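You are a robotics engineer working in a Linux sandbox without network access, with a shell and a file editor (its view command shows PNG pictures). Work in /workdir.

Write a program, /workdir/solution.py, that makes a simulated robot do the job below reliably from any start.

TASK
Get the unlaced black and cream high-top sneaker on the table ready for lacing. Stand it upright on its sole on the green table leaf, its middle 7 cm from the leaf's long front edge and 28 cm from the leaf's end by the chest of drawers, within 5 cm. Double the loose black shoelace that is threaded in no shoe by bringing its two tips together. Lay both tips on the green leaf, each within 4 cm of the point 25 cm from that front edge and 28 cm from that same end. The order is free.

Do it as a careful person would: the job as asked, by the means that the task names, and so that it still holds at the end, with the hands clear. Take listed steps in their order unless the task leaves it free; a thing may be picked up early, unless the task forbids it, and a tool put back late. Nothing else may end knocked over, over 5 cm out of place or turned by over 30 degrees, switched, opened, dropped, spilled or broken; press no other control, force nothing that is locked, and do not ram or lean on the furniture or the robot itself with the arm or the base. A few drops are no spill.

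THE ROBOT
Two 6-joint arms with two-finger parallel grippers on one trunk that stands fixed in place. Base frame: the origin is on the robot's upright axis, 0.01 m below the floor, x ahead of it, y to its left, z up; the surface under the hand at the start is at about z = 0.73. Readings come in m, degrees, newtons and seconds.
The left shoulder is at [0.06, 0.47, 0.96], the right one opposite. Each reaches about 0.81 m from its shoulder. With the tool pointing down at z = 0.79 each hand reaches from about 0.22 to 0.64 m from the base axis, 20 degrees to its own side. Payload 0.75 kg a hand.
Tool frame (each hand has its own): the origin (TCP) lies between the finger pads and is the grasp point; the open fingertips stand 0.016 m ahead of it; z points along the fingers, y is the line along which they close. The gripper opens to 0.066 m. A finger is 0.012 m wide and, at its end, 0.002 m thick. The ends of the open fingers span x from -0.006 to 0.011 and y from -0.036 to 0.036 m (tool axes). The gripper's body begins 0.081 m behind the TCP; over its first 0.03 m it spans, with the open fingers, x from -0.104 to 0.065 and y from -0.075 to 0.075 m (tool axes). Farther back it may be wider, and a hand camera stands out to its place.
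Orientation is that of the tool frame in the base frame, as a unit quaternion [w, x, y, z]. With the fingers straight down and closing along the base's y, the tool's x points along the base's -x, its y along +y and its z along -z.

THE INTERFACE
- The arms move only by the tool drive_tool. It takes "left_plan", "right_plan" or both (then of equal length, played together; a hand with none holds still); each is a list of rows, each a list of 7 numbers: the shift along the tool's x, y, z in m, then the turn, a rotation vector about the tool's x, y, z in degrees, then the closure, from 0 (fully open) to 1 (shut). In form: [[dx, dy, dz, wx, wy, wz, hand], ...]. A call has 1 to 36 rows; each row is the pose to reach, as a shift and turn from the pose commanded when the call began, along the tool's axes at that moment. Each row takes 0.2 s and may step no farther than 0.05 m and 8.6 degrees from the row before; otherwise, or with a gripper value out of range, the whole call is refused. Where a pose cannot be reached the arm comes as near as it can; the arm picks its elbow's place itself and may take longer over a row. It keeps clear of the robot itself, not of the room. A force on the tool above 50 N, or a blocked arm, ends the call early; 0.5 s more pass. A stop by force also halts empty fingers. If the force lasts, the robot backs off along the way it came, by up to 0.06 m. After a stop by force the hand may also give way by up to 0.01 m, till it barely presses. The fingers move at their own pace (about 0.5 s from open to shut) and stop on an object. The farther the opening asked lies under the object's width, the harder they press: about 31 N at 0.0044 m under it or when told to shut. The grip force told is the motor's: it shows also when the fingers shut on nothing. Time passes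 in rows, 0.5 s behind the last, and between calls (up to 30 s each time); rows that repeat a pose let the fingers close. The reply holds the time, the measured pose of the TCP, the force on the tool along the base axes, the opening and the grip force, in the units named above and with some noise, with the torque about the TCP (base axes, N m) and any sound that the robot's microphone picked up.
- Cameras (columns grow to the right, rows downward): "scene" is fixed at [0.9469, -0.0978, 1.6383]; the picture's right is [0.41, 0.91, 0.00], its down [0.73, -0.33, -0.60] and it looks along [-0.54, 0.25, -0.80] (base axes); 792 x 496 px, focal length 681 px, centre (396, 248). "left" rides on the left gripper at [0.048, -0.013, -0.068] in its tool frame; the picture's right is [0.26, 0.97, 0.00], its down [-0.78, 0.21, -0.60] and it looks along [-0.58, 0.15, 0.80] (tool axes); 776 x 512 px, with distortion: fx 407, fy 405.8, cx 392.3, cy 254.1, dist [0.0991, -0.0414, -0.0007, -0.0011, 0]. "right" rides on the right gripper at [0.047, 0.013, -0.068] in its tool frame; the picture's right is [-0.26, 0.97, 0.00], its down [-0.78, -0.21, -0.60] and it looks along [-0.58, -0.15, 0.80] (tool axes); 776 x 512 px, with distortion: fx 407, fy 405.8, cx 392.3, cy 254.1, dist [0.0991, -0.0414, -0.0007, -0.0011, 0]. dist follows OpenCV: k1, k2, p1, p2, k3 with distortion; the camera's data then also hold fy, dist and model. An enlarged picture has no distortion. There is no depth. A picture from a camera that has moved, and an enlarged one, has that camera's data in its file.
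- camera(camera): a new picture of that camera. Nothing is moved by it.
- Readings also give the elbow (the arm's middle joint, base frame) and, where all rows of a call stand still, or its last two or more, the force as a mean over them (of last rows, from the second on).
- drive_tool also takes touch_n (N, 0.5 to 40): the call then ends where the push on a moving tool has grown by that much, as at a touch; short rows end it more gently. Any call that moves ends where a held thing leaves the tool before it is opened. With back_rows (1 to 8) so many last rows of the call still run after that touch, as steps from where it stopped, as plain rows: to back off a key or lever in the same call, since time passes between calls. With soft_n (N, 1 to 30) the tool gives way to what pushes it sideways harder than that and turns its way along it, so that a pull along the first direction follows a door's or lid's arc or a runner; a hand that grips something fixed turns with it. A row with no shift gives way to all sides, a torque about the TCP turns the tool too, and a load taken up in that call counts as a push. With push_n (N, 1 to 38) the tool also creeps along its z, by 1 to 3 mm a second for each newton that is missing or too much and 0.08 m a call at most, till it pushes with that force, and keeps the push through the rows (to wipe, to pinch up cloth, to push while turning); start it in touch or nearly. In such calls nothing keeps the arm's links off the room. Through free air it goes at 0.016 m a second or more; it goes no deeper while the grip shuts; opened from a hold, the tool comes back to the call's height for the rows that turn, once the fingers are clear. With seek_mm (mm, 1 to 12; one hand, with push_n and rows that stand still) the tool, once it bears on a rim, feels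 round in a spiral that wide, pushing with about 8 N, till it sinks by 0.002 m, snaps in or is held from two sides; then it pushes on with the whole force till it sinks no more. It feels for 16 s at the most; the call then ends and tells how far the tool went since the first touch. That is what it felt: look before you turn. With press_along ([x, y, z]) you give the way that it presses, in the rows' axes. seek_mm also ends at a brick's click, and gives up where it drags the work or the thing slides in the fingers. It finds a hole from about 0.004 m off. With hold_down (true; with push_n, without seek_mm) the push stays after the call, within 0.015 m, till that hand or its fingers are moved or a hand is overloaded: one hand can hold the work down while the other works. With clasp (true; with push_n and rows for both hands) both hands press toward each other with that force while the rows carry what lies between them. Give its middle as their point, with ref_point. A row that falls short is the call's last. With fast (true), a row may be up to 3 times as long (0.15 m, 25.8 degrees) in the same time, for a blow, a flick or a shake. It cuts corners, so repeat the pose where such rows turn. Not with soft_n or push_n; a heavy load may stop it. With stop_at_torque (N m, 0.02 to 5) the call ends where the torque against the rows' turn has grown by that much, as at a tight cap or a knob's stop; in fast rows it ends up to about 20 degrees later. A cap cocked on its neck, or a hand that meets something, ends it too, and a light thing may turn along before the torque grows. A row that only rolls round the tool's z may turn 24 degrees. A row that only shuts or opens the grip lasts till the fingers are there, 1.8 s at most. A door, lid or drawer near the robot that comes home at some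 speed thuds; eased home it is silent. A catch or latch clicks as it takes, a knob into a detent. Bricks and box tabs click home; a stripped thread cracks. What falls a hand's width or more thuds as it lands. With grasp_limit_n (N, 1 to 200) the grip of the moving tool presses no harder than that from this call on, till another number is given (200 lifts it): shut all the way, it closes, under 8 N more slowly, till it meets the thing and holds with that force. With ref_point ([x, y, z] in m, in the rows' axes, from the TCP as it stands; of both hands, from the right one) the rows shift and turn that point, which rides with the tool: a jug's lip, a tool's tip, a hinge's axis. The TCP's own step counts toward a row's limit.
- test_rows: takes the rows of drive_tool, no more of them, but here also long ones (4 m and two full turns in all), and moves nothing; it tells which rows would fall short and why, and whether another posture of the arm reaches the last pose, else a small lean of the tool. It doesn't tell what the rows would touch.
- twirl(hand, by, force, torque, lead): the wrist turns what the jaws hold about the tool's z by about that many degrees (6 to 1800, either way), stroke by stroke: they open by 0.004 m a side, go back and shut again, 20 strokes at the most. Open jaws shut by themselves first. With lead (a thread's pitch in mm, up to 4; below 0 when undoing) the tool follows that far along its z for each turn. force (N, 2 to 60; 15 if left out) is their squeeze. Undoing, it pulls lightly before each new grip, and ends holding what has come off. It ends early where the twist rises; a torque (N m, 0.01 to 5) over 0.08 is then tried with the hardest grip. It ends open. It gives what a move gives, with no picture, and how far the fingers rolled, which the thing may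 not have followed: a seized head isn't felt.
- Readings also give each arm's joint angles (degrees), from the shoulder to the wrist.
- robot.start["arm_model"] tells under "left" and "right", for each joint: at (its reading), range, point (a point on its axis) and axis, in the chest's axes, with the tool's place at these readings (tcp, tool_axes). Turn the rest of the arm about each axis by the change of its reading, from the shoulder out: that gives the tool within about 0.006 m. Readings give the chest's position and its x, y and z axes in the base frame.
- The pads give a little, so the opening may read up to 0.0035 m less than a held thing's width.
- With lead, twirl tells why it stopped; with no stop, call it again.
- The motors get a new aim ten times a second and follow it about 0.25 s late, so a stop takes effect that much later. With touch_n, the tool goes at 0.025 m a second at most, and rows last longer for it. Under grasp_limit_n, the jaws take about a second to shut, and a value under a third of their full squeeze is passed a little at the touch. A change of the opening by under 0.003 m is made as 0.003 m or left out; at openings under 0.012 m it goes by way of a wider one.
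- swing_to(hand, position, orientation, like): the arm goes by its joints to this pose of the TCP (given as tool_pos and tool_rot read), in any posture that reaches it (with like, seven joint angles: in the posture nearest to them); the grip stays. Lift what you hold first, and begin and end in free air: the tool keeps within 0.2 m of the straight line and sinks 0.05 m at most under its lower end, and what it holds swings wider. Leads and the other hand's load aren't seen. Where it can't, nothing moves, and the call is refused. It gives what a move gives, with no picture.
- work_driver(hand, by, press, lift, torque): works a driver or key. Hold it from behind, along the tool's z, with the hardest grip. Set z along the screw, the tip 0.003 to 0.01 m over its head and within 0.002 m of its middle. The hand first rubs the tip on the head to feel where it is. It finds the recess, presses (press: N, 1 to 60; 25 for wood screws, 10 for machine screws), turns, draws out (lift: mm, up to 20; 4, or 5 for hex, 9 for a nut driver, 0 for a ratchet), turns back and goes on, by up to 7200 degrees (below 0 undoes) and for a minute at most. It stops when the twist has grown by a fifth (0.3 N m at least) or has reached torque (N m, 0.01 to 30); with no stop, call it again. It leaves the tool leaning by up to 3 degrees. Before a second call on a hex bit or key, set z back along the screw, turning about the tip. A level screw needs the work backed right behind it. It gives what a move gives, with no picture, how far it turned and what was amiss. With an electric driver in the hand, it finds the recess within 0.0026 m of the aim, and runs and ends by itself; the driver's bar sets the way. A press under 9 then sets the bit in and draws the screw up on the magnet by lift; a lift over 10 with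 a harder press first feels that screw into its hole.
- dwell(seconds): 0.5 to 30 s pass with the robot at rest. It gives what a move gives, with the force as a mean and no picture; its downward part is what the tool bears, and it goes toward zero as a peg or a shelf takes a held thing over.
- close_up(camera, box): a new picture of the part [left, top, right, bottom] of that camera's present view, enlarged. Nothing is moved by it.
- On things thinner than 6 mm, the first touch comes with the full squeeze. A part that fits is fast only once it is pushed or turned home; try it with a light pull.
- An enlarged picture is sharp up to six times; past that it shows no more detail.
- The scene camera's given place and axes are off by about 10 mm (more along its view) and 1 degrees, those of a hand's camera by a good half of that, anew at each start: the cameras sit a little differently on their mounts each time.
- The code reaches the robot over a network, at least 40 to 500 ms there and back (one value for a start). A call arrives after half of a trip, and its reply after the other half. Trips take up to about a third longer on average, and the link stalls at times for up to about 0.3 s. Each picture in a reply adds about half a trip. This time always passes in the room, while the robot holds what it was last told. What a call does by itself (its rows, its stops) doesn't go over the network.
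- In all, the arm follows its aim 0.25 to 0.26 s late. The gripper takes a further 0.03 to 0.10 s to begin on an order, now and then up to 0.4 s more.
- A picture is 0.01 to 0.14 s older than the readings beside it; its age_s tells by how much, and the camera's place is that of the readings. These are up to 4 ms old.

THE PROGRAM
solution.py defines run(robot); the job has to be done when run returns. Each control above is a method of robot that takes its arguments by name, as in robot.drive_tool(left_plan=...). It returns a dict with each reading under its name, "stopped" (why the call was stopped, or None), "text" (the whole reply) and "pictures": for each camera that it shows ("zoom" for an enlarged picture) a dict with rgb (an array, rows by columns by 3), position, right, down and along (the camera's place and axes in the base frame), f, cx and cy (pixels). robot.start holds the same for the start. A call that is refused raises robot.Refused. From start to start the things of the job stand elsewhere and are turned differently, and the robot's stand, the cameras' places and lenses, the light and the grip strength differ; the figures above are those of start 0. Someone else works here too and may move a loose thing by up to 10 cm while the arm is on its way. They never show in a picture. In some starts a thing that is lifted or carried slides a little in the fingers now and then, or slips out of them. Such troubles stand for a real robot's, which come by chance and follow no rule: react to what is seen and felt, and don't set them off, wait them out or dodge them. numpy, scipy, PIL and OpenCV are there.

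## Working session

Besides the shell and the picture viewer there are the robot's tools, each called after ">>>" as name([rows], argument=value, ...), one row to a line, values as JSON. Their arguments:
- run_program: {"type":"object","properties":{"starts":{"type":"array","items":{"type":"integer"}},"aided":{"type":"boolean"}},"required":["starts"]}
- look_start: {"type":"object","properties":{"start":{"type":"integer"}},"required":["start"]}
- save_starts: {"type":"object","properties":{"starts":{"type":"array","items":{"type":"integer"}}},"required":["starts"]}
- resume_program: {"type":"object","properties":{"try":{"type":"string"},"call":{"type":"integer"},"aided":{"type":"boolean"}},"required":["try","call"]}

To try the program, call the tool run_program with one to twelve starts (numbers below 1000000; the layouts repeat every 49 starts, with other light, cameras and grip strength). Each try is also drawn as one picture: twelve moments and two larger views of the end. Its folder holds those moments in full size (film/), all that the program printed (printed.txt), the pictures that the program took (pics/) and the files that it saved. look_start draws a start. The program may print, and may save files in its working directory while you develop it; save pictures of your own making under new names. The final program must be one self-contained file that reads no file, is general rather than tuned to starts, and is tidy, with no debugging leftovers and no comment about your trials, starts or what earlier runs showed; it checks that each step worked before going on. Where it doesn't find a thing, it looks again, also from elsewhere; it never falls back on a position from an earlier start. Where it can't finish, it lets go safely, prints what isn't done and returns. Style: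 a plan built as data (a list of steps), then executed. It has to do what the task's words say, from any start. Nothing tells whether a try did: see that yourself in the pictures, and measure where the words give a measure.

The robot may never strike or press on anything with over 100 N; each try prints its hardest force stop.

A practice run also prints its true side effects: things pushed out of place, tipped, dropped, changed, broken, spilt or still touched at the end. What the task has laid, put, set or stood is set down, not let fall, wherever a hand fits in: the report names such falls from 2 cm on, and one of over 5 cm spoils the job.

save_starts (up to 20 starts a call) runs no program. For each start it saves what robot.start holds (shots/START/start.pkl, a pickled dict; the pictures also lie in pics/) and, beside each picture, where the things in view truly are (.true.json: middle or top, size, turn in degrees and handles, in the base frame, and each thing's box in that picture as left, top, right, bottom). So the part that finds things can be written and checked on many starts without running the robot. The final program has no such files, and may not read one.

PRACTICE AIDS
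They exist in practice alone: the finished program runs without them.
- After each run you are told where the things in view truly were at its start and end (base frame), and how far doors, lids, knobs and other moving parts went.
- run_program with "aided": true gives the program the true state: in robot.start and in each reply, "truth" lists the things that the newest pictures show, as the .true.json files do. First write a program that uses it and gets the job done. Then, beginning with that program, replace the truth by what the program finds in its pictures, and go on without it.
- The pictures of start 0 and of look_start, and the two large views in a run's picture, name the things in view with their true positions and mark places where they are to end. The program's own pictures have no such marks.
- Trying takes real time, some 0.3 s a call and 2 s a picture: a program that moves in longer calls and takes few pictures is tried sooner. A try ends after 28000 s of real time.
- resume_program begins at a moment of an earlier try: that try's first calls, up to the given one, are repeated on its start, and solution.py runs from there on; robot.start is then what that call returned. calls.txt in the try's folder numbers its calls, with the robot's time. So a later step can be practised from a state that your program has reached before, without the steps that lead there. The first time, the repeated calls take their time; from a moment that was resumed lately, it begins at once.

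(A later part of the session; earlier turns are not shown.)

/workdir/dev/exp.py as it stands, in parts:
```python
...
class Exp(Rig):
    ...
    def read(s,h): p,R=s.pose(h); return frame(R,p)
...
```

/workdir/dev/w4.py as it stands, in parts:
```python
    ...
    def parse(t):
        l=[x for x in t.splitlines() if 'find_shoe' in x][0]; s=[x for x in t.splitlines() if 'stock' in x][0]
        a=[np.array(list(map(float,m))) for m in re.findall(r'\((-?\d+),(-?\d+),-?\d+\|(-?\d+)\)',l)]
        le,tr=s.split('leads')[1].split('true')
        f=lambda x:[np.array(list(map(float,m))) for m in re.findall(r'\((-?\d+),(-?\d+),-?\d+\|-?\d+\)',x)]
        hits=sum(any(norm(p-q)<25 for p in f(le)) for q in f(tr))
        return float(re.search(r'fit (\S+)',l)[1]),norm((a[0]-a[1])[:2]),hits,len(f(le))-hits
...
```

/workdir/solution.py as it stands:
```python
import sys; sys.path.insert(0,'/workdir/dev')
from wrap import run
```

```bash
cd /workdir/dev; sed -n 1330,1601p sol.py
```

```text
            leads.append(near[0]._replace(score=sum(tip.score * min(len(tip.course) / 12, 1) for tip in near)))
        self.leads = sorted((tip for tip in leads if tip.score > 0.2), key=lambda tip: off_goal(tip) - min(tip.score, 0.7))[:4]

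    def overview(self, wider=False):
        self.take_stock([self.look(arm) for arm in self.outlooks(wider)])
        self.checked.add("sneaker")

    def survey(self):
        """Find the leaf, and learn from it how the cameras and the joints are off."""
        for arm in self.arms.values():
            arm.drive([within_reach(arm.hand, raised(arm.reading, max(1.08 - arm.reading[2, 3], 0)))])
        for wider in (False, True):
            shots = [(arm, *arm.picture()) for arm in self.outlooks(wider)]
            for arm in self.arms.values():
                arm.mount = fit_mount([arm.first_picture] + [picture for who, picture, _ in shots if who is arm], arm.given_mount)
            views = [View(picture, arm.mount) for arm, picture, _ in shots]
            borders = [border_rays(view) for view in views]
            leaf = rough_leaf([reading @ arm.mount for arm, _, reading in shots], borders)
            if leaf is not None:
                break
        else:
            raise Setback("the green leaf is not in sight")
        self.atlas = Atlas(leaf)
        tools = [self.atlas.learn_borders(Atlas.locator(arm.hand, reading), arm.mount, *rays)
                 for (arm, _, reading), rays in zip(shots, borders)]
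        for view, tool, (arm, _, _) in zip(views, tools, shots):
            view.pose = tool() @ arm.mount
        self.take_stock(views)

    def check_shoe(self, arm):
        """Look at the sneaker from close by, since it may have been moved. Gives how far its collar is from where it was."""
        x, y, yaw = *self.shoe[:2, 3], yaw_of(self.shoe)
        shoe, fit, seen = find_shoe([self.look(arm)], x + np.linspace(-0.03, 0.03, 7), y + np.linspace(-0.03, 0.03, 7),
                                    yaw + rad(np.linspace(-15, 15, 7)), expected=self.shoe)
        moved = apart(shoe @ COLLAR, self.shoe @ COLLAR)
        if fit < 0.6 or seen < 0.03 or moved > 0.03:
            self.shoe = None
            raise Setback("the sneaker is not where it was")
        self.shoe = shoe
        return moved

    def close_tips(self, hand, tool, way=0.1):
        """The table's ink and the clear tips round the place where a tool touches it."""
        arm = self.take_turn(hand)
        self.hover(arm, plan_look(self.atlas.leaf, self.shoe, hand, tool, way))
        view = self.look(arm)
        ink = ink_map(view, self.shoe)
        return ink, clear_tips(view, ink)

    # ---- the sneaker

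    def stand_shoe(self):
        self.checked.clear()
        for wider in (False, True):
            if self.shoe is None:
                self.overview(wider)
        if self.shoe is None:
            raise Setback("the sneaker is not to be seen on the table")
        if not upright(self.shoe):
            self.right_shoe()
        elif not self.shoe_stands():
            self.move_shoe()

    def right_shoe(self):
        plan = plan_righting(self.atlas.leaf, self.shoe)
        arm = self.take_turn(plan.hand)
        self.hover(arm, backed(plan.path[0], 0.08))
        self.shoe = None
        arm.grip(0)
        self.advance(arm, plan.path[0])
        for tool in plan.path[1:]:
            self.reach(arm, tool, SLOW, slack=0.006, tries=2)
            if apart(self.tool(arm), tool) > 0.015:
                raise Setback("the sneaker does not roll upright")
        self.withdraw(arm, 0.09, 0.65)
        arm.grip(OPEN)
        self.overview()

    def move_shoe(self):
        for _ in range(2):
            plan = plan_shoe(self.atlas.leaf, self.shoe, self.lace, self.strength, self.pinches)
            self.pinches.append(plan.path[0])
            arm, grip = self.take_turn(plan.hand), inv(self.shoe) @ plan.path[0]
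            self.hover(arm, lookout(plan.path[0], 0.14))
            if self.check_shoe(arm) < 0.015:
                break
        self.reach(arm, backed(self.shoe @ grip, 0.07), slack=0.01)
        self.check_shoe(arm)
        arm.grip(SHOE_OPENING)
        pinch, self.shoe = self.shoe @ grip, None
        self.advance(arm, pinch)
        arm.grip(0)
        if not 0.005 < arm.opening < 0.038:
            raise Setback("the collar is not between the fingers")
        if plan.swing:
            self.swing(arm, plan.swing)
        else:
            pinch = self.tool(arm)
            try:
                self.carry(arm, plan.path, SHOE_LIFT)
            except Setback:
                self.strength -= 0.5 * (arm.opening > 0.004)
                raise
            self.touch_down(arm, raised(plan.path[-1], pinch[2, 3] - plan.path[-1, 2, 3]))
        self.release(arm)
        self.overview()

    def check_stand(self):
        nearest = self.leads[:1]
        self.overview()
        self.leads = nearest + self.leads

    def shoe_stands(self):
        shoe = self.shoe
        return shoe is not None and upright(shoe) and norm(shoe[:2, 3] - SHOE_GOAL) < 0.04 and shoe[0, 3] > 0.052

    # ---- the lace

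    def pinch_up(self, arm, tool, opening):
        arm.grip(opening)
        self.hover(arm, raised(tool, 0.06))
        self.reach(arm, raised(tool, 0.025))
        self.touch_down(arm, tool)
        self.atlas.learn(Atlas.locator(arm.hand, arm.reading),
                         lambda pose: np.array([apply(pose, finger_points(opening))[:, 2].min() / 0.002]))
        arm.grip(0)

    def put_down(self, arm, path):
        self.carry(arm, path, TIP_LIFT)
        self.touch_down(arm, path[-1])
        self.release(arm)

    def free_shoe(self):
        plan = plan_stripping(self.atlas.leaf, self.shoe, self.drape)
        lace = lace_near(self.close_tips(plan.hand, plan.path[0])[0], self.drape, 0.002, 0.06, rad(60))
        if lace is not None:
            plan = plan_stripping(self.atlas.leaf, self.shoe, shifted(self.drape, 0.4 * (place_of(lace) - place_of(self.drape))))
            arm = self.take_turn(plan.hand)
            self.pinch_up(arm, plan.path[0], 0.05)
            self.put_down(arm, plan.path)
        self.overview()

    def is_laid(self, tip):
        return any(apart(tip.pose, other.pose) < 0.01 for other in self.laid)

    def plan_for(self, tip, earlier=None):
        """A tip that has sprung back from where it was let go is taken about that much beyond its goal."""
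        goal = goal_for(tip, self.laid).pose
        if self.released and apart(tip.pose, self.released.pose) < 0.09:
            goal = shifted(goal, 0.8 * (place_of(self.released.pose) - place_of(tip.pose)))
        return plan_tip(self.atlas.leaf, self.shoe, tip.pose, goal, earlier)

    def loose_tips(self, plan, way):
        return [tip for tip in self.close_tips(plan.hand, plan.path[0], way)[1] if not self.is_laid(tip)]

    def home_in(self, tip):
        """Bring a hand over what may be a tip until it lies as expected. Gives it and the plan for it, or None if it is no tip."""
        for way in (0.1, 0.1, 0.1, 0.05, 0.05):
            plan = self.plan_for(tip)
            seen = self.loose_tips(plan, way) or self.loose_tips(plan, 0.16)
            if not seen:
                return None
            tip = min(seen, key=lambda other: apart(other.pose, tip.pose) - 0.1 * other.score)
            better = self.plan_for(tip, plan)
            if better.hand == plan.hand and alike(better.path[0], plan.path[0]):
                return tip, better
        return None

    def next_tip(self):
        for wider in (None, False, True):
            if wider is not None:
                self.overview(wider)
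            while self.leads:
                lead = self.leads.pop(0)
                with suppress(OutOfReach):
                    found = None if self.is_laid(lead) else self.home_in(lead)
                    if found:
                        return found
        return None, None

    def draw_out(self):
        """A tip that does not show lies under the sneaker or in a loop, so the lace by the sneaker is drawn aside."""
        def plan_from(piece):
            side = 1 if any(tip.course[-1, 1] < piece[1, 3] for tip in self.laid) else -1
            return plan_tip(self.atlas.leaf, self.shoe, piece, planar(0.28, TIP_GOAL[1] + 0.17 * side, yaw_of(piece)))

        self.checked.clear()
        piece = None if self.shoe is None else piece_by(self.shoe, self.lace, self.laid)
        if piece is not None:
            plan = plan_from(piece)
            piece = lace_near(self.close_tips(plan.hand, plan.path[0])[0], piece, 0.002, 0.015, rad(30))
        if piece is None:
            raise Setback("no further lace tip is to be seen within reach")
        plan, self.laid = plan_from(piece), []
        self.pinch_up(self.take_turn(plan.hand), plan.path[0], TIP_OPENING)
        self.put_down(self.arms[plan.hand], plan.path)

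    def lay_tip(self):
        tip, plan = self.next_tip()
        if tip is None:
            return self.draw_out()
        arm = self.arms[plan.hand]
        self.leads = [lead for lead in self.leads if apart(lead.pose, tip.pose) > 0.04]
        self.checked.clear()
        if off_goal(tip) < 0.022 and all(apart(tip.pose, other.pose) < 0.027 for other in self.laid):
            return self.laid.append(tip)
        self.leads.insert(0, tip)
        self.pinch_up(arm, plan.path[0], TIP_OPENING)
        if not 0.0007 < arm.opening < 0.005:
            raise Setback("the aglet is not between the fingers")
        self.leads.pop(0)
        self.put_down(arm, plan.path)
        expected = self.laid + [moved_to(tip, place_of(plan.path[-1] @ inv(plan.path[0]) @ tip.pose)[:2])]
        self.sort_tips(plan, expected)
        self.released = expected[-1] if len(self.laid) < len(expected) else None

    def sort_tips(self, plan, expected):
        """See which of the tips at the end of a way may stay; the others are to be moved or looked for.
        The tip that was seen there before may now lie under the other's lace."""
        ink, seen = self.close_tips(plan.hand, plan.path[-1])
        unseen = list(expected)
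        for tip in seen[:len(expected)]:
            unseen.pop(np.argmin([norm(tip.course[:5] - other.course[:5]) for other in unseen]))
        tips = seen + [tip for tip in unseen if self.is_laid(tip) and lace_near(ink, tip.pose, 0.008, 0.008, rad(40)) is not None]
        tips.sort(key=off_goal)
        self.laid = [tip for tip in tips[:2] if off_goal(tip) < 0.027 and apart(tip.pose, tips[0].pose) < 0.032]
        self.leads = [tip for tip in seen + unseen if not self.is_laid(tip)] + self.leads
        self.checked.add("tips")

    def check_tips(self):
        self.sort_tips(plan_tip(self.atlas.leaf, self.shoe, self.laid[0].pose, self.laid[0].pose), self.laid)

    # ---- the end

    def clear_hands(self):
        for arm in self.arms.values():
            self.park(arm)

    def hands_clear(self):
        return all(apart(arm.reading, perch(hand, *PARK)) < 0.05 for hand, arm in self.arms.items())


Step = namedtuple("Step", "name act done tries vital", defaults=[True])
PLAN = [
    Step("find the green leaf", Job.survey, lambda job: job.atlas is not None, 2),
    Step("draw the lace off the sneaker", Job.free_shoe, lambda job: job.drape is None or bool(job.laid), 3, vital=False),
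    Step("stand the sneaker at its place", Job.stand_shoe, Job.shoe_stands, 10),
    Step("see that the lace has not dragged it off", Job.check_stand, lambda job: "sneaker" in job.checked, 24),
    Step("lay one lace tip at its place", Job.lay_tip, lambda job: len(job.laid) >= 1, 10),
    Step("lay the other tip beside it", Job.lay_tip, lambda job: len(job.laid) == 2, 10),
    Step("see that both tips lie there", Job.check_tips, lambda job: "tips" in job.checked, 4),
    Step("take the hands clear", Job.clear_hands, Job.hands_clear, 3),
]


def run(robot):
    """Always work on the first step that does not hold, so that what has come undone is done again."""
    job, tried = Job(robot), Counter()
    while True:
        step = next((step for step in PLAN if not step.done(job) and (step.vital or tried[step.name] < step.tries)), None)
        if step is None or tried[step.name] == step.tries:
            break
        tried[step.name] += 1
        try:
            step.act(job)
        except Setback as setback:
            print(f"{step.name}: {setback}")
            job.let_go()
    with suppress(Setback):
        job.clear_hands()
    undone = [step.name for step in PLAN if not step.done(job)]
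    print("Not done: " + "; ".join(undone) if undone else "Done.")
```

```bash
cd /workdir; cp dev/sol.py solution.py; python3 -c "import ast;ast.parse(open('solution.py').read());print('ok')"; grep -n -i -E "truth|open\(|pickle|np\.load|np\.save|imwrite|import " solution.py; python3 - <<'E'
s=[300011,311208,324567,335019,347771,358302,369944,372615,386120,394433,405876,417259]
print([x%49 for x in s])
E
```

```text
ok
7:from collections import Counter, namedtuple
8:from contextlib import suppress
9:from functools import partial
10:from itertools import cycle, product
12:import cv2
13:import numpy as np
14:from numpy.linalg import inv, norm
15:from scipy.ndimage import median_filter
16:from scipy.optimize import minimize
17:from scipy.spatial.transform import Rotation
[33, 9, 40, 6, 18, 14, 43, 19, 0, 32, 9, 24]
```

>>> run_program(starts=[300011,311208,324567,335019,347771,358302,369944,372615,386120,394433,405877,417259])

```text
start 300011: the program ran to its end; ended at 494 s after 299 calls; force stops 0; side effects: none; picture: runs/048_start300011/film.png
truly, at the start (base frame, m): high-top sneaker middle [0.566, -0.038, 0.799], turned -29.0 degrees; table front leaf top [0.364, 0.323, 0.723], turned -87.0 degrees; lace tip middle [0.461, 0.254, 0.725], turned 59.0 degrees; lace tip middle [0.423, -0.239, 0.725], turned -73.0 degrees; left-foot high-top tongue middle [0.569, -0.04, 0.812], turned to -0.6 degrees (shut -14.0, open 5.0); shoelace middle [0.429, 0.042, 0.725]; brass wire brush middle [0.643, 0.356, 0.737], turned 13.0 degrees; brass wire brush middle [0.648, 0.338, 0.728], turned 11.0 degrees; scrubbing brush middle [0.641, 0.399, 0.741], turned 12.0 degrees; steel wire brush middle [0.645, 0.373, 0.728], turned 12.0 degrees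; toothbrush middle [0.616, 0.444, 0.762], turned 12.0 degrees
truly, at the end (base frame, m): high-top sneaker middle [0.285, 0.009, 0.799], turned 101.0 degrees; table front leaf top [0.364, 0.323, 0.723], turned -87.0 degrees; lace tip middle [0.473, 0.026, 0.725], turned 1.0 degrees; lace tip middle [0.469, 0.013, 0.725], turned 21.0 degrees
truly, parts that move: left-foot high-top tongue turns from -14 (shut) to 5 (open) degrees: -0.6 at the start, -1.6 to -0.6 on the way, -1.6 at the end
Done.

start 311208: the program ran to its end; ended at 551 s after 281 calls; force stops 0; side effects: none; picture: runs/048_start311208/film.png
truly, at the start (base frame, m): high-top sneaker middle [0.552, -0.092, 0.8], turned -59.0 degrees; table front leaf top [0.356, 0.382, 0.724], turned -92.0 degrees; lace tip middle [0.467, 0.295, 0.726], turned -62.0 degrees; lace tip middle [0.366, -0.14, 0.726], turned -49.0 degrees; left-foot high-top tongue middle [0.554, -0.095, 0.813], turned to -0.6 degrees (shut -14.0, open 5.0); shoelace middle [0.624, 0.146, 0.726]; brass wire brush middle [0.637, 0.393, 0.738], turned 9.0 degrees; brass wire brush middle [0.64, 0.374, 0.729], turned 6.0 degrees; steel wire brush middle [0.64, 0.409, 0.729], turned 8.0 degrees; scrubbing brush middle [0.638, 0.435, 0.742], turned 7.0 degrees; toothbrush middle [0.617, 0.483, 0.763], turned 8.0 degrees; plastic tub middle [0.644, 0.52, 0.747], turned -88.0 degrees; shoe wax tin middle [0.752, 0.072, 0.733], turned -82.0 degrees; plastic tub middle [0.823, 0.409, 0.747], turned -87.0 degrees; tin lid middle [0.745, -0.011, 0.73], turned -92.0 degrees
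truly, at the end (base frame, m): high-top sneaker middle [0.265, 0.066, 0.8], turned -91.0 degrees; table front leaf top [0.356, 0.382, 0.724], turned -92.0 degrees; lace tip middle [0.44, 0.068, 0.726], turned -75.0 degrees; lace tip middle [0.449, 0.079, 0.726], turned 160.0 degrees
truly, parts that move: left-foot high-top tongue turns from -14 (shut) to 5 (open) degrees: -0.6 at the start, -2.3 to -0.6 on the way, -2.3 at the end
lay one lace tip at its place: the aglet is not between the fingers
Done.

start 324567: the program ran to its end; ended at 505 s after 255 calls; force stops 0; side effects: none; picture: runs/048_start324567/film.png
truly, at the start (base frame, m): high-top sneaker middle [0.589, -0.099, 0.795], turned 88.0 degrees; table front leaf top [0.372, 0.313, 0.72], turned -93.0 degrees; lace tip middle [0.441, 0.092, 0.721], turned 21.0 degrees; lace tip middle [0.411, -0.165, 0.721], turned 130.0 degrees; left-foot high-top tongue middle [0.59, -0.095, 0.808], turned to -0.6 degrees (shut -14.0, open 5.0); shoelace middle [0.645, 0.063, 0.728]
truly, at the end (base frame, m): high-top sneaker middle [0.274, 0.001, 0.795], turned -98.0 degrees; table front leaf top [0.372, 0.313, 0.72], turned -93.0 degrees; lace tip middle [0.452, -0.016, 0.721], turned 149.0 degrees; lace tip middle [0.453, -0.029, 0.721], turned 129.0 degrees
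truly, parts that move: left-foot high-top tongue turns from -14 (shut) to 5 (open) degrees: -0.6 at the start, -1.7 to -0.6 on the way, -1.7 at the end
Done.

start 335019: the program ran to its end; ended at 384 s after 203 calls; force stops 0; side effects: none; picture: runs/048_start335019/film.png
truly, at the start (base frame, m): high-top sneaker middle [0.544, -0.109, 0.796], turned -99.0 degrees; table front leaf top [0.318, 0.322, 0.721], turned -94.0 degrees; lace tip middle [0.454, 0.212, 0.722], turned 116.0 degrees; lace tip middle [0.377, -0.173, 0.722], turned 94.0 degrees; left-foot high-top tongue middle [0.543, -0.112, 0.809], turned to -0.6 degrees (shut -14.0, open 5.0); shoelace middle [0.612, 0.068, 0.722]; brass wire brush middle [0.602, 0.304, 0.725], turned 4.0 degrees; brass wire brush middle [0.599, 0.322, 0.734], turned 7.0 degrees; steel wire brush middle [0.603, 0.339, 0.725], turned 6.0 degrees; scrubbing brush middle [0.602, 0.365, 0.738], turned 5.0 degrees; toothbrush middle [0.583, 0.413, 0.759], turned 6.0 degrees; plastic tub middle [0.611, 0.449, 0.743], turned -90.0 degrees; shoe wax tin middle [0.702, -0.002, 0.729], turned -84.0 degrees
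truly, at the end (base frame, m): high-top sneaker middle [0.235, -0.02, 0.796], turned -89.0 degrees; table front leaf top [0.318, 0.322, 0.721], turned -94.0 degrees; lace tip middle [0.387, 0.001, 0.722], turned -178.0 degrees; lace tip middle [0.392, -0.017, 0.722], turned 41.0 degrees
truly, parts that move: left-foot high-top tongue turns from -14 (shut) to 5 (open) degrees: -0.6 at the start, -2.1 to -0.6 on the way, -2.1 at the end
Done.

start 347771: the program ran to its end; ended at 480 s after 267 calls; force stops 0; side effects: none; picture: runs/048_start347771/film.png
truly, at the start (base frame, m): high-top sneaker middle [0.558, -0.047, 0.803], turned 120.0 degrees; table front leaf top [0.391, 0.273, 0.728], turned -95.0 degrees; lace tip middle [0.488, 0.167, 0.729], turned -172.0 degrees; lace tip middle [0.421, -0.208, 0.729], turned -151.0 degrees; left-foot high-top tongue middle [0.556, -0.044, 0.816], turned to -0.6 degrees (shut -14.0, open 5.0); tin lid middle [0.76, -0.139, 0.733], turned -95.0 degrees; tin lid middle [0.773, -0.277, 0.742], turned -115.0 degrees; shoe wax tin middle [0.773, -0.277, 0.736], turned -115.0 degrees; shoelace middle [0.695, 0.009, 0.729]; shoe wax tin middle [0.771, -0.056, 0.736], turned -85.0 degrees
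truly, at the end (base frame, m): high-top sneaker middle [0.284, -0.037, 0.803], turned 84.0 degrees; table front leaf top [0.391, 0.273, 0.728], turned -95.0 degrees; lace tip middle [0.477, -0.043, 0.729], turned -124.0 degrees; lace tip middle [0.466, -0.061, 0.729], turned 140.0 degrees
truly, parts that move: left-foot high-top tongue turns from -14 (shut) to 5 (open) degrees: -0.6 at the start, -2.6 to -0.6 on the way, -2.6 at the end; small spray bottle trigger turns from 0 (shut) to 20 (open) degrees: -0 at the start, -0 to -0 on the way, -0 at the end
stand the sneaker at its place: the sneaker is not where it was
Done.

start 358302: the program ran to its end; ended at 290 s after 159 calls; force stops 0; side effects: none; picture: runs/048_start358302/film.png
truly, at the start (base frame, m): high-top sneaker middle [0.558, 0.067, 0.805], turned -18.0 degrees; table front leaf top [0.394, 0.373, 0.729], turned -93.0 degrees; lace tip middle [0.49, 0.189, 0.731], turned -75.0 degrees; lace tip middle [0.483, -0.176, 0.731], turned -8.0 degrees; left-foot high-top tongue middle [0.561, 0.066, 0.818], turned to -0.5 degrees (shut -14.0, open 5.0)
truly, at the end (base frame, m): high-top sneaker middle [0.297, 0.061, 0.805], turned -96.0 degrees; table front leaf top [0.394, 0.373, 0.729], turned -93.0 degrees; lace tip middle [0.48, 0.06, 0.731], turned -61.0 degrees; lace tip middle [0.499, 0.053, 0.731], turned -103.0 degrees; left-foot high-top tongue middle [0.296, 0.058, 0.817], turned to -1.1 degrees (shut -14.0, open 5.0)
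truly, parts that move: left-foot high-top tongue turns from -14 (shut) to 5 (open) degrees: -0.5 at the start, -1.1 to -0.5 on the way, -1.1 at the end
Done.

start 369944: the program ran to its end; ended at 269 s after 162 calls; force stops 0; side effects: none; picture: runs/048_start369944/film.png
truly, at the start (base frame, m): high-top sneaker middle [0.525, 0.055, 0.804], turned -82.0 degrees; table front leaf top [0.268, 0.386, 0.728], turned -84.0 degrees; lace tip middle [0.355, 0.385, 0.73], turned -178.0 degrees; lace tip middle [0.421, -0.081, 0.73], turned -104.0 degrees; left-foot high-top tongue middle [0.526, 0.051, 0.817], turned to -0.6 degrees (shut -14.0, open 5.0); brass wire brush middle [0.545, 0.436, 0.742], turned 17.0 degrees; scrubbing brush middle [0.539, 0.478, 0.746], turned 15.0 degrees; brass wire brush middle [0.55, 0.418, 0.733], turned 14.0 degrees; toothbrush middle [0.512, 0.522, 0.767], turned 16.0 degrees; steel wire brush middle [0.545, 0.452, 0.733], turned 16.0 degrees; plastic tub middle [0.533, 0.563, 0.751], turned -80.0 degrees; shoelace middle [0.618, 0.183, 0.73]; plastic tub middle [0.727, 0.478, 0.751], turned -79.0 degrees
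truly, at the end (base frame, m): high-top sneaker middle [0.242, 0.064, 0.804], turned -86.0 degrees; table front leaf top [0.268, 0.386, 0.728], turned -84.0 degrees; lace tip middle [0.401, 0.086, 0.73], turned -109.0 degrees; lace tip middle [0.4, 0.073, 0.73], turned -156.0 degrees
truly, parts that move: left-foot high-top tongue turns from -14 (shut) to 5 (open) degrees: -0.6 at the start, -0.9 to -0.6 on the way, -0.9 at the end
Done.

start 372615: the program ran to its end; ended at 403 s after 236 calls; force stops 0; side effects: none; picture: runs/048_start372615/film.png
truly, at the start (base frame, m): high-top sneaker middle [0.594, 0.094, 0.803], turned 96.0 degrees; table front leaf top [0.339, 0.394, 0.728], turned -83.0 degrees; lace tip middle [0.478, -0.145, 0.729], turned 115.0 degrees; brass wire brush middle [0.615, 0.446, 0.741], turned 17.0 degrees; brass wire brush middle [0.621, 0.429, 0.732], turned 15.0 degrees; left-foot high-top tongue middle [0.593, 0.097, 0.816], turned to -0.6 degrees (shut -14.0, open 5.0); scrubbing brush middle [0.609, 0.489, 0.745], turned 16.0 degrees; steel wire brush middle [0.616, 0.463, 0.732], turned 16.0 degrees; toothbrush middle [0.582, 0.533, 0.766], turned 16.0 degrees; shoelace middle [0.665, 0.182, 0.729]; plastic tub middle [0.602, 0.573, 0.75], turned -80.0 degrees; plastic tub middle [0.797, 0.49, 0.75], turned -78.0 degrees; shoe wax tin middle [0.776, 0.146, 0.736], turned -73.0 degrees
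truly, at the end (base frame, m): high-top sneaker middle [0.305, 0.071, 0.803], turned 96.0 degrees; table front leaf top [0.339, 0.394, 0.728], turned -83.0 degrees; lace tip middle [0.481, 0.095, 0.729], turned -163.0 degrees; lace tip middle [0.483, 0.077, 0.729], turned 43.0 degrees; left-foot high-top tongue middle [0.304, 0.073, 0.813], turned to -3.1 degrees (shut -14.0, open 5.0)
truly, parts that move: left-foot high-top tongue turns from -14 (shut) to 5 (open) degrees: -0.6 at the start, -3.1 to -0.6 on the way, -3.1 at the end
stand the sneaker at its place: a finger landed on the sneaker
Done.

start 386120: the program ran to its end; ended at 283 s after 156 calls; force stops 0; side effects: none; picture: runs/048_start386120/film.png
truly, at the start (base frame, m): high-top sneaker middle [0.531, 0.126, 0.805], turned -8.0 degrees; table front leaf top [0.327, 0.387, 0.73], turned -86.0 degrees; lace tip middle [0.468, 0.337, 0.731], turned 79.0 degrees; lace tip middle [0.487, -0.075, 0.731], turned 133.0 degrees; left-foot high-top tongue middle [0.534, 0.125, 0.818], turned to -0.6 degrees (shut -14.0, open 5.0); brass wire brush middle [0.606, 0.428, 0.743], turned 15.0 degrees; brass wire brush middle [0.611, 0.41, 0.734], turned 12.0 degrees; scrubbing brush middle [0.602, 0.471, 0.747], turned 13.0 degrees; toothbrush middle [0.576, 0.516, 0.768], turned 14.0 degrees; steel wire brush middle [0.607, 0.445, 0.734], turned 14.0 degrees; plastic tub middle [0.598, 0.555, 0.752], turned -82.0 degrees; shoelace middle [0.682, 0.176, 0.731]
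truly, at the end (base frame, m): high-top sneaker middle [0.266, 0.059, 0.805], turned -92.0 degrees; table front leaf top [0.327, 0.387, 0.73], turned -86.0 degrees; lace tip middle [0.451, 0.087, 0.731], turned -176.0 degrees; lace tip middle [0.455, 0.071, 0.731], turned 94.0 degrees
truly, parts that move: left-foot high-top tongue turns from -14 (shut) to 5 (open) degrees: -0.6 at the start, -1.2 to -0.6 on the way, -1.2 at the end
Done.

start 394433: the program ran to its end; ended at 1510 s after 785 calls; force stops 1, the hardest at 50 N; side effects: none; picture: runs/048_start394433/film.png
truly, at the start (base frame, m): high-top sneaker middle [0.536, 0.059, 0.791], turned -116.0 degrees; table front leaf top [0.342, 0.394, 0.715], turned -88.0 degrees; lace tip middle [0.499, 0.319, 0.716], turned 87.0 degrees; lace tip middle [0.487, -0.181, 0.716], turned 60.0 degrees; left-foot high-top tongue middle [0.534, 0.056, 0.804], turned to -0.6 degrees (shut -14.0, open 5.0); shoelace middle [0.653, 0.126, 0.716]; brass wire brush middle [0.626, 0.404, 0.719], turned 10.0 degrees; brass wire brush middle [0.622, 0.422, 0.728], turned 12.0 degrees; steel wire brush middle [0.624, 0.438, 0.719], turned 11.0 degrees; tin lid middle [0.782, -0.111, 0.729], turned -108.0 degrees; scrubbing brush middle [0.62, 0.464, 0.732], turned 11.0 degrees
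truly, at the end (base frame, m): high-top sneaker middle [0.278, 0.082, 0.791], turned 90.0 degrees; table front leaf top [0.342, 0.394, 0.715], turned -88.0 degrees; lace tip middle [0.458, 0.065, 0.716], turned 71.0 degrees; lace tip middle [0.453, 0.078, 0.716], turned 48.0 degrees; left-foot high-top tongue middle [0.278, 0.085, 0.802], turned to -1.9 degrees (shut -14.0, open 5.0)
truly, parts that move: left-foot high-top tongue turns from -14 (shut) to 5 (open) degrees: -0.6 at the start, -1.9 to -0.6 on the way, -1.9 at the end; shoe dryer door turns from 0 (shut) to 110 (open) degrees: 0 at the start, 0 to 0 on the way, 0 at the end
lay one lace tip at its place: the left hand was stopped: stopped in row 1 (left hand): the force on the tool passed its limit at 50 N (the readings are from after the stop); the commanded pose is now the measured one
Done.

start 405877: the program ran to its end; ended at 362 s after 209 calls; force stops 0; side effects: none; picture: runs/048_start405877/film.png
truly, at the start (base frame, m): high-top sneaker middle [0.521, -0.06, 0.789], turned -98.0 degrees; table front leaf top [0.311, 0.351, 0.713], turned -89.0 degrees; lace tip middle [0.421, 0.285, 0.715], turned -36.0 degrees; lace tip middle [0.38, -0.174, 0.715], turned -170.0 degrees; left-foot high-top tongue middle [0.52, -0.064, 0.802], turned to -0.6 degrees (shut -14.0, open 5.0); shoelace middle [0.611, 0.144, 0.715]
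truly, at the end (base frame, m): high-top sneaker middle [0.251, 0.032, 0.789], turned 94.0 degrees; table front leaf top [0.311, 0.351, 0.713], turned -89.0 degrees; lace tip middle [0.412, 0.042, 0.715], turned -29.0 degrees; lace tip middle [0.427, 0.028, 0.715], turned 102.0 degrees
truly, parts that move: left-foot high-top tongue turns from -14 (shut) to 5 (open) degrees: -0.6 at the start, -1.9 to -0.6 on the way, -1.9 at the end
Done.

start 417259: the program ran to its end; ended at 482 s after 260 calls; force stops 0; side effects: none; picture: runs/048_start417259/film.png
truly, at the start (base frame, m): high-top sneaker middle [0.562, -0.083, 0.803], turned 84.0 degrees; table front leaf top [0.352, 0.274, 0.728], turned -96.0 degrees; lace tip middle [0.431, 0.219, 0.729], turned -127.0 degrees; lace tip middle [0.425, -0.263, 0.729], turned -62.0 degrees; left-foot high-top tongue middle [0.563, -0.079, 0.816], turned to -0.6 degrees (shut -14.0, open 5.0); brass wire brush middle [0.633, 0.262, 0.741], turned 4.0 degrees; tin lid middle [0.708, -0.148, 0.733], turned -96.0 degrees; brass wire brush middle [0.634, 0.244, 0.732], turned 2.0 degrees; tin lid middle [0.716, -0.287, 0.742], turned -116.0 degrees; shoe wax tin middle [0.716, -0.287, 0.736], turned -116.0 degrees; steel wire brush middle [0.637, 0.278, 0.732], turned 3.0 degrees; scrubbing brush middle [0.637, 0.305, 0.745], turned 3.0 degrees; shoelace middle [0.651, -0.006, 0.729]; toothbrush middle [0.62, 0.354, 0.766], turned 3.0 degrees; shoe wax tin middle [0.721, -0.066, 0.736], turned -86.0 degrees; plastic tub middle [0.649, 0.388, 0.75], turned -93.0 degrees
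truly, at the end (base frame, m): high-top sneaker middle [0.244, -0.038, 0.803], turned 81.0 degrees; table front leaf top [0.352, 0.274, 0.728], turned -96.0 degrees; lace tip middle [0.422, -0.032, 0.729], turned -63.0 degrees; lace tip middle [0.437, -0.043, 0.732], turned -57.0 degrees
truly, parts that move: left-foot high-top tongue turns from -14 (shut) to 5 (open) degrees: -0.6 at the start, -2.1 to -0.6 on the way, -2.1 at the end
Done.
```

```bash
cd /workdir/dev; cat > meas.py <<'E'
import numpy as np
def meas(rows):
    for s,shoe,leaf,a,t1,t2 in rows:
        a=np.radians(a); u=np.array([np.cos(a),np.sin(a)]); u*=np.sign(u[1]); v=np.array([u[1],-u[0]])
        o=np.array(leaf[:2])-u*0.5975-v*0.15
        f=lambda p: np.array([(np.array(p[:2])-o)@v,(np.array(p[:2])-o)@u])
        S,T1,T2=f(shoe),f(t1),f(t2)
        n=np.linalg.norm
        print(s,'shoe',S.round(3),'off %.3f'%n(S-[.07,.28]),'h %.3f'%(shoe[2]-leaf[2]),'| tips',T1.round(3),T2.round(3),'off %.3f %.3f'%(n(T1-[.25,.28]),n(T2-[.25,.28])),'apart %.3f'%n(T1-T2),'h %.3f %.3f'%(t1[2]-leaf[2],t2[2]-leaf[2]))
if __name__=="__main__":
  meas([
(300011,[0.285,0.009,0.799],[0.364,0.323,0.723],-87,[0.473,0.026,0.725],[0.469,0.013,0.725]),
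(311208,[0.265,0.066,0.8],[0.356,0.382,0.724],-92,[0.44,0.068,0.726],[0.449,0.079,0.726]),
(324567,[0.274,0.001,0.795],[0.372,0.313,0.72],-93,[0.452,-0.016,0.721],[0.453,-0.029,0.721]),
(335019,[0.235,-0.02,0.796],[0.318,0.322,0.721],-94,[0.387,0.001,0.722],[0.392,-0.017,0.722]),
(347771,[0.284,-0.037,0.803],[0.391,0.273,0.728],-95,[0.477,-0.043,0.729],[0.466,-0.061,0.729]),
(358302,[0.297,0.061,0.805],[0.394,0.373,0.729],-93,[0.48,0.06,0.731],[0.499,0.053,0.731]),
(369944,[0.242,0.064,0.804],[0.268,0.386,0.728],-84,[0.401,0.086,0.73],[0.4,0.073,0.73]),
(372615,[0.305,0.071,0.803],[0.339,0.394,0.728],-83,[0.481,0.095,0.729],[0.483,0.077,0.729]),
(386120,[0.266,0.059,0.805],[0.327,0.387,0.73],-86,[0.451,0.087,0.731],[0.455,0.071,0.731]),
(394433,[0.278,0.082,0.791],[0.342,0.394,0.715],-88,[0.458,0.065,0.716],[0.453,0.078,0.716]),
(405877,[0.251,0.032,0.789],[0.311,0.351,0.713],-89,[0.412,0.042,0.715],[0.427,0.028,0.715]),
(417259,[0.244,-0.038,0.803],[0.352,0.274,0.728],-96,[0.422,-0.032,0.729],[0.437,-0.043,0.732]),
])
E
python3 meas.py; ls ../runs/048_start394433 ../runs/048_start394433/film
```

```text
300011 shoe [0.055 0.288] off 0.017 h 0.076 | tips [0.243 0.295] [0.239 0.282] off 0.017 0.012 apart 0.014 h 0.002 0.002
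311208 shoe [0.07  0.279] off 0.001 h 0.076 | tips [0.245 0.287] [0.254 0.298] off 0.008 0.018 apart 0.014 h 0.002 0.002
324567 shoe [0.068 0.281] off 0.002 h 0.075 | tips [0.247 0.273] [0.249 0.26 ] off 0.007 0.020 apart 0.013 h 0.001 0.001
335019 shoe [0.091 0.251] off 0.036 h 0.075 | tips [0.241 0.282] [0.247 0.264] off 0.009 0.016 apart 0.019 h 0.001 0.001
347771 shoe [0.07  0.279] off 0.001 h 0.075 | tips [0.263 0.29 ] [0.254 0.271] off 0.017 0.009 apart 0.021 h 0.001 0.001
358302 shoe [0.069 0.281] off 0.001 h 0.076 | tips [0.252 0.289] [0.272 0.283] off 0.010 0.022 apart 0.020 h 0.002 0.002
369944 shoe [0.09 0.28] off 0.020 h 0.076 | tips [0.251 0.285] [0.249 0.272] off 0.005 0.008 apart 0.013 h 0.002 0.002
372615 shoe [0.077 0.281] off 0.007 h 0.075 | tips [0.255 0.283] [0.254 0.265] off 0.006 0.015 apart 0.018 h 0.001 0.001
386120 shoe [0.066 0.275] off 0.007 h 0.075 | tips [0.253 0.29 ] [0.256 0.273] off 0.010 0.009 apart 0.016 h 0.001 0.001
394433 shoe [0.075 0.288] off 0.009 h 0.076 | tips [0.254 0.265] [0.25  0.278] off 0.016 0.002 apart 0.014 h 0.001 0.001
405877 shoe [0.084 0.28 ] off 0.014 h 0.076 | tips [0.246 0.287] [0.26  0.273] off 0.008 0.013 apart 0.021 h 0.002 0.002
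417259 shoe [0.075 0.276] off 0.007 h 0.075 | tips [0.252 0.3  ] [0.268 0.291] off 0.021 0.021 apart 0.019 h 0.001 0.004
../runs/048_start394433:
calls.txt
film
film.png
pics
printed.txt
solution.py

../runs/048_start394433/film:
00_0s.png
01_54s.png
02_92s.png
03_152s.png
04_242s.png
05_343s.png
06_538s.png
07_716s.png
08_890s.png
09_1097s.png
10_1285s.png
11_1510s.png
```

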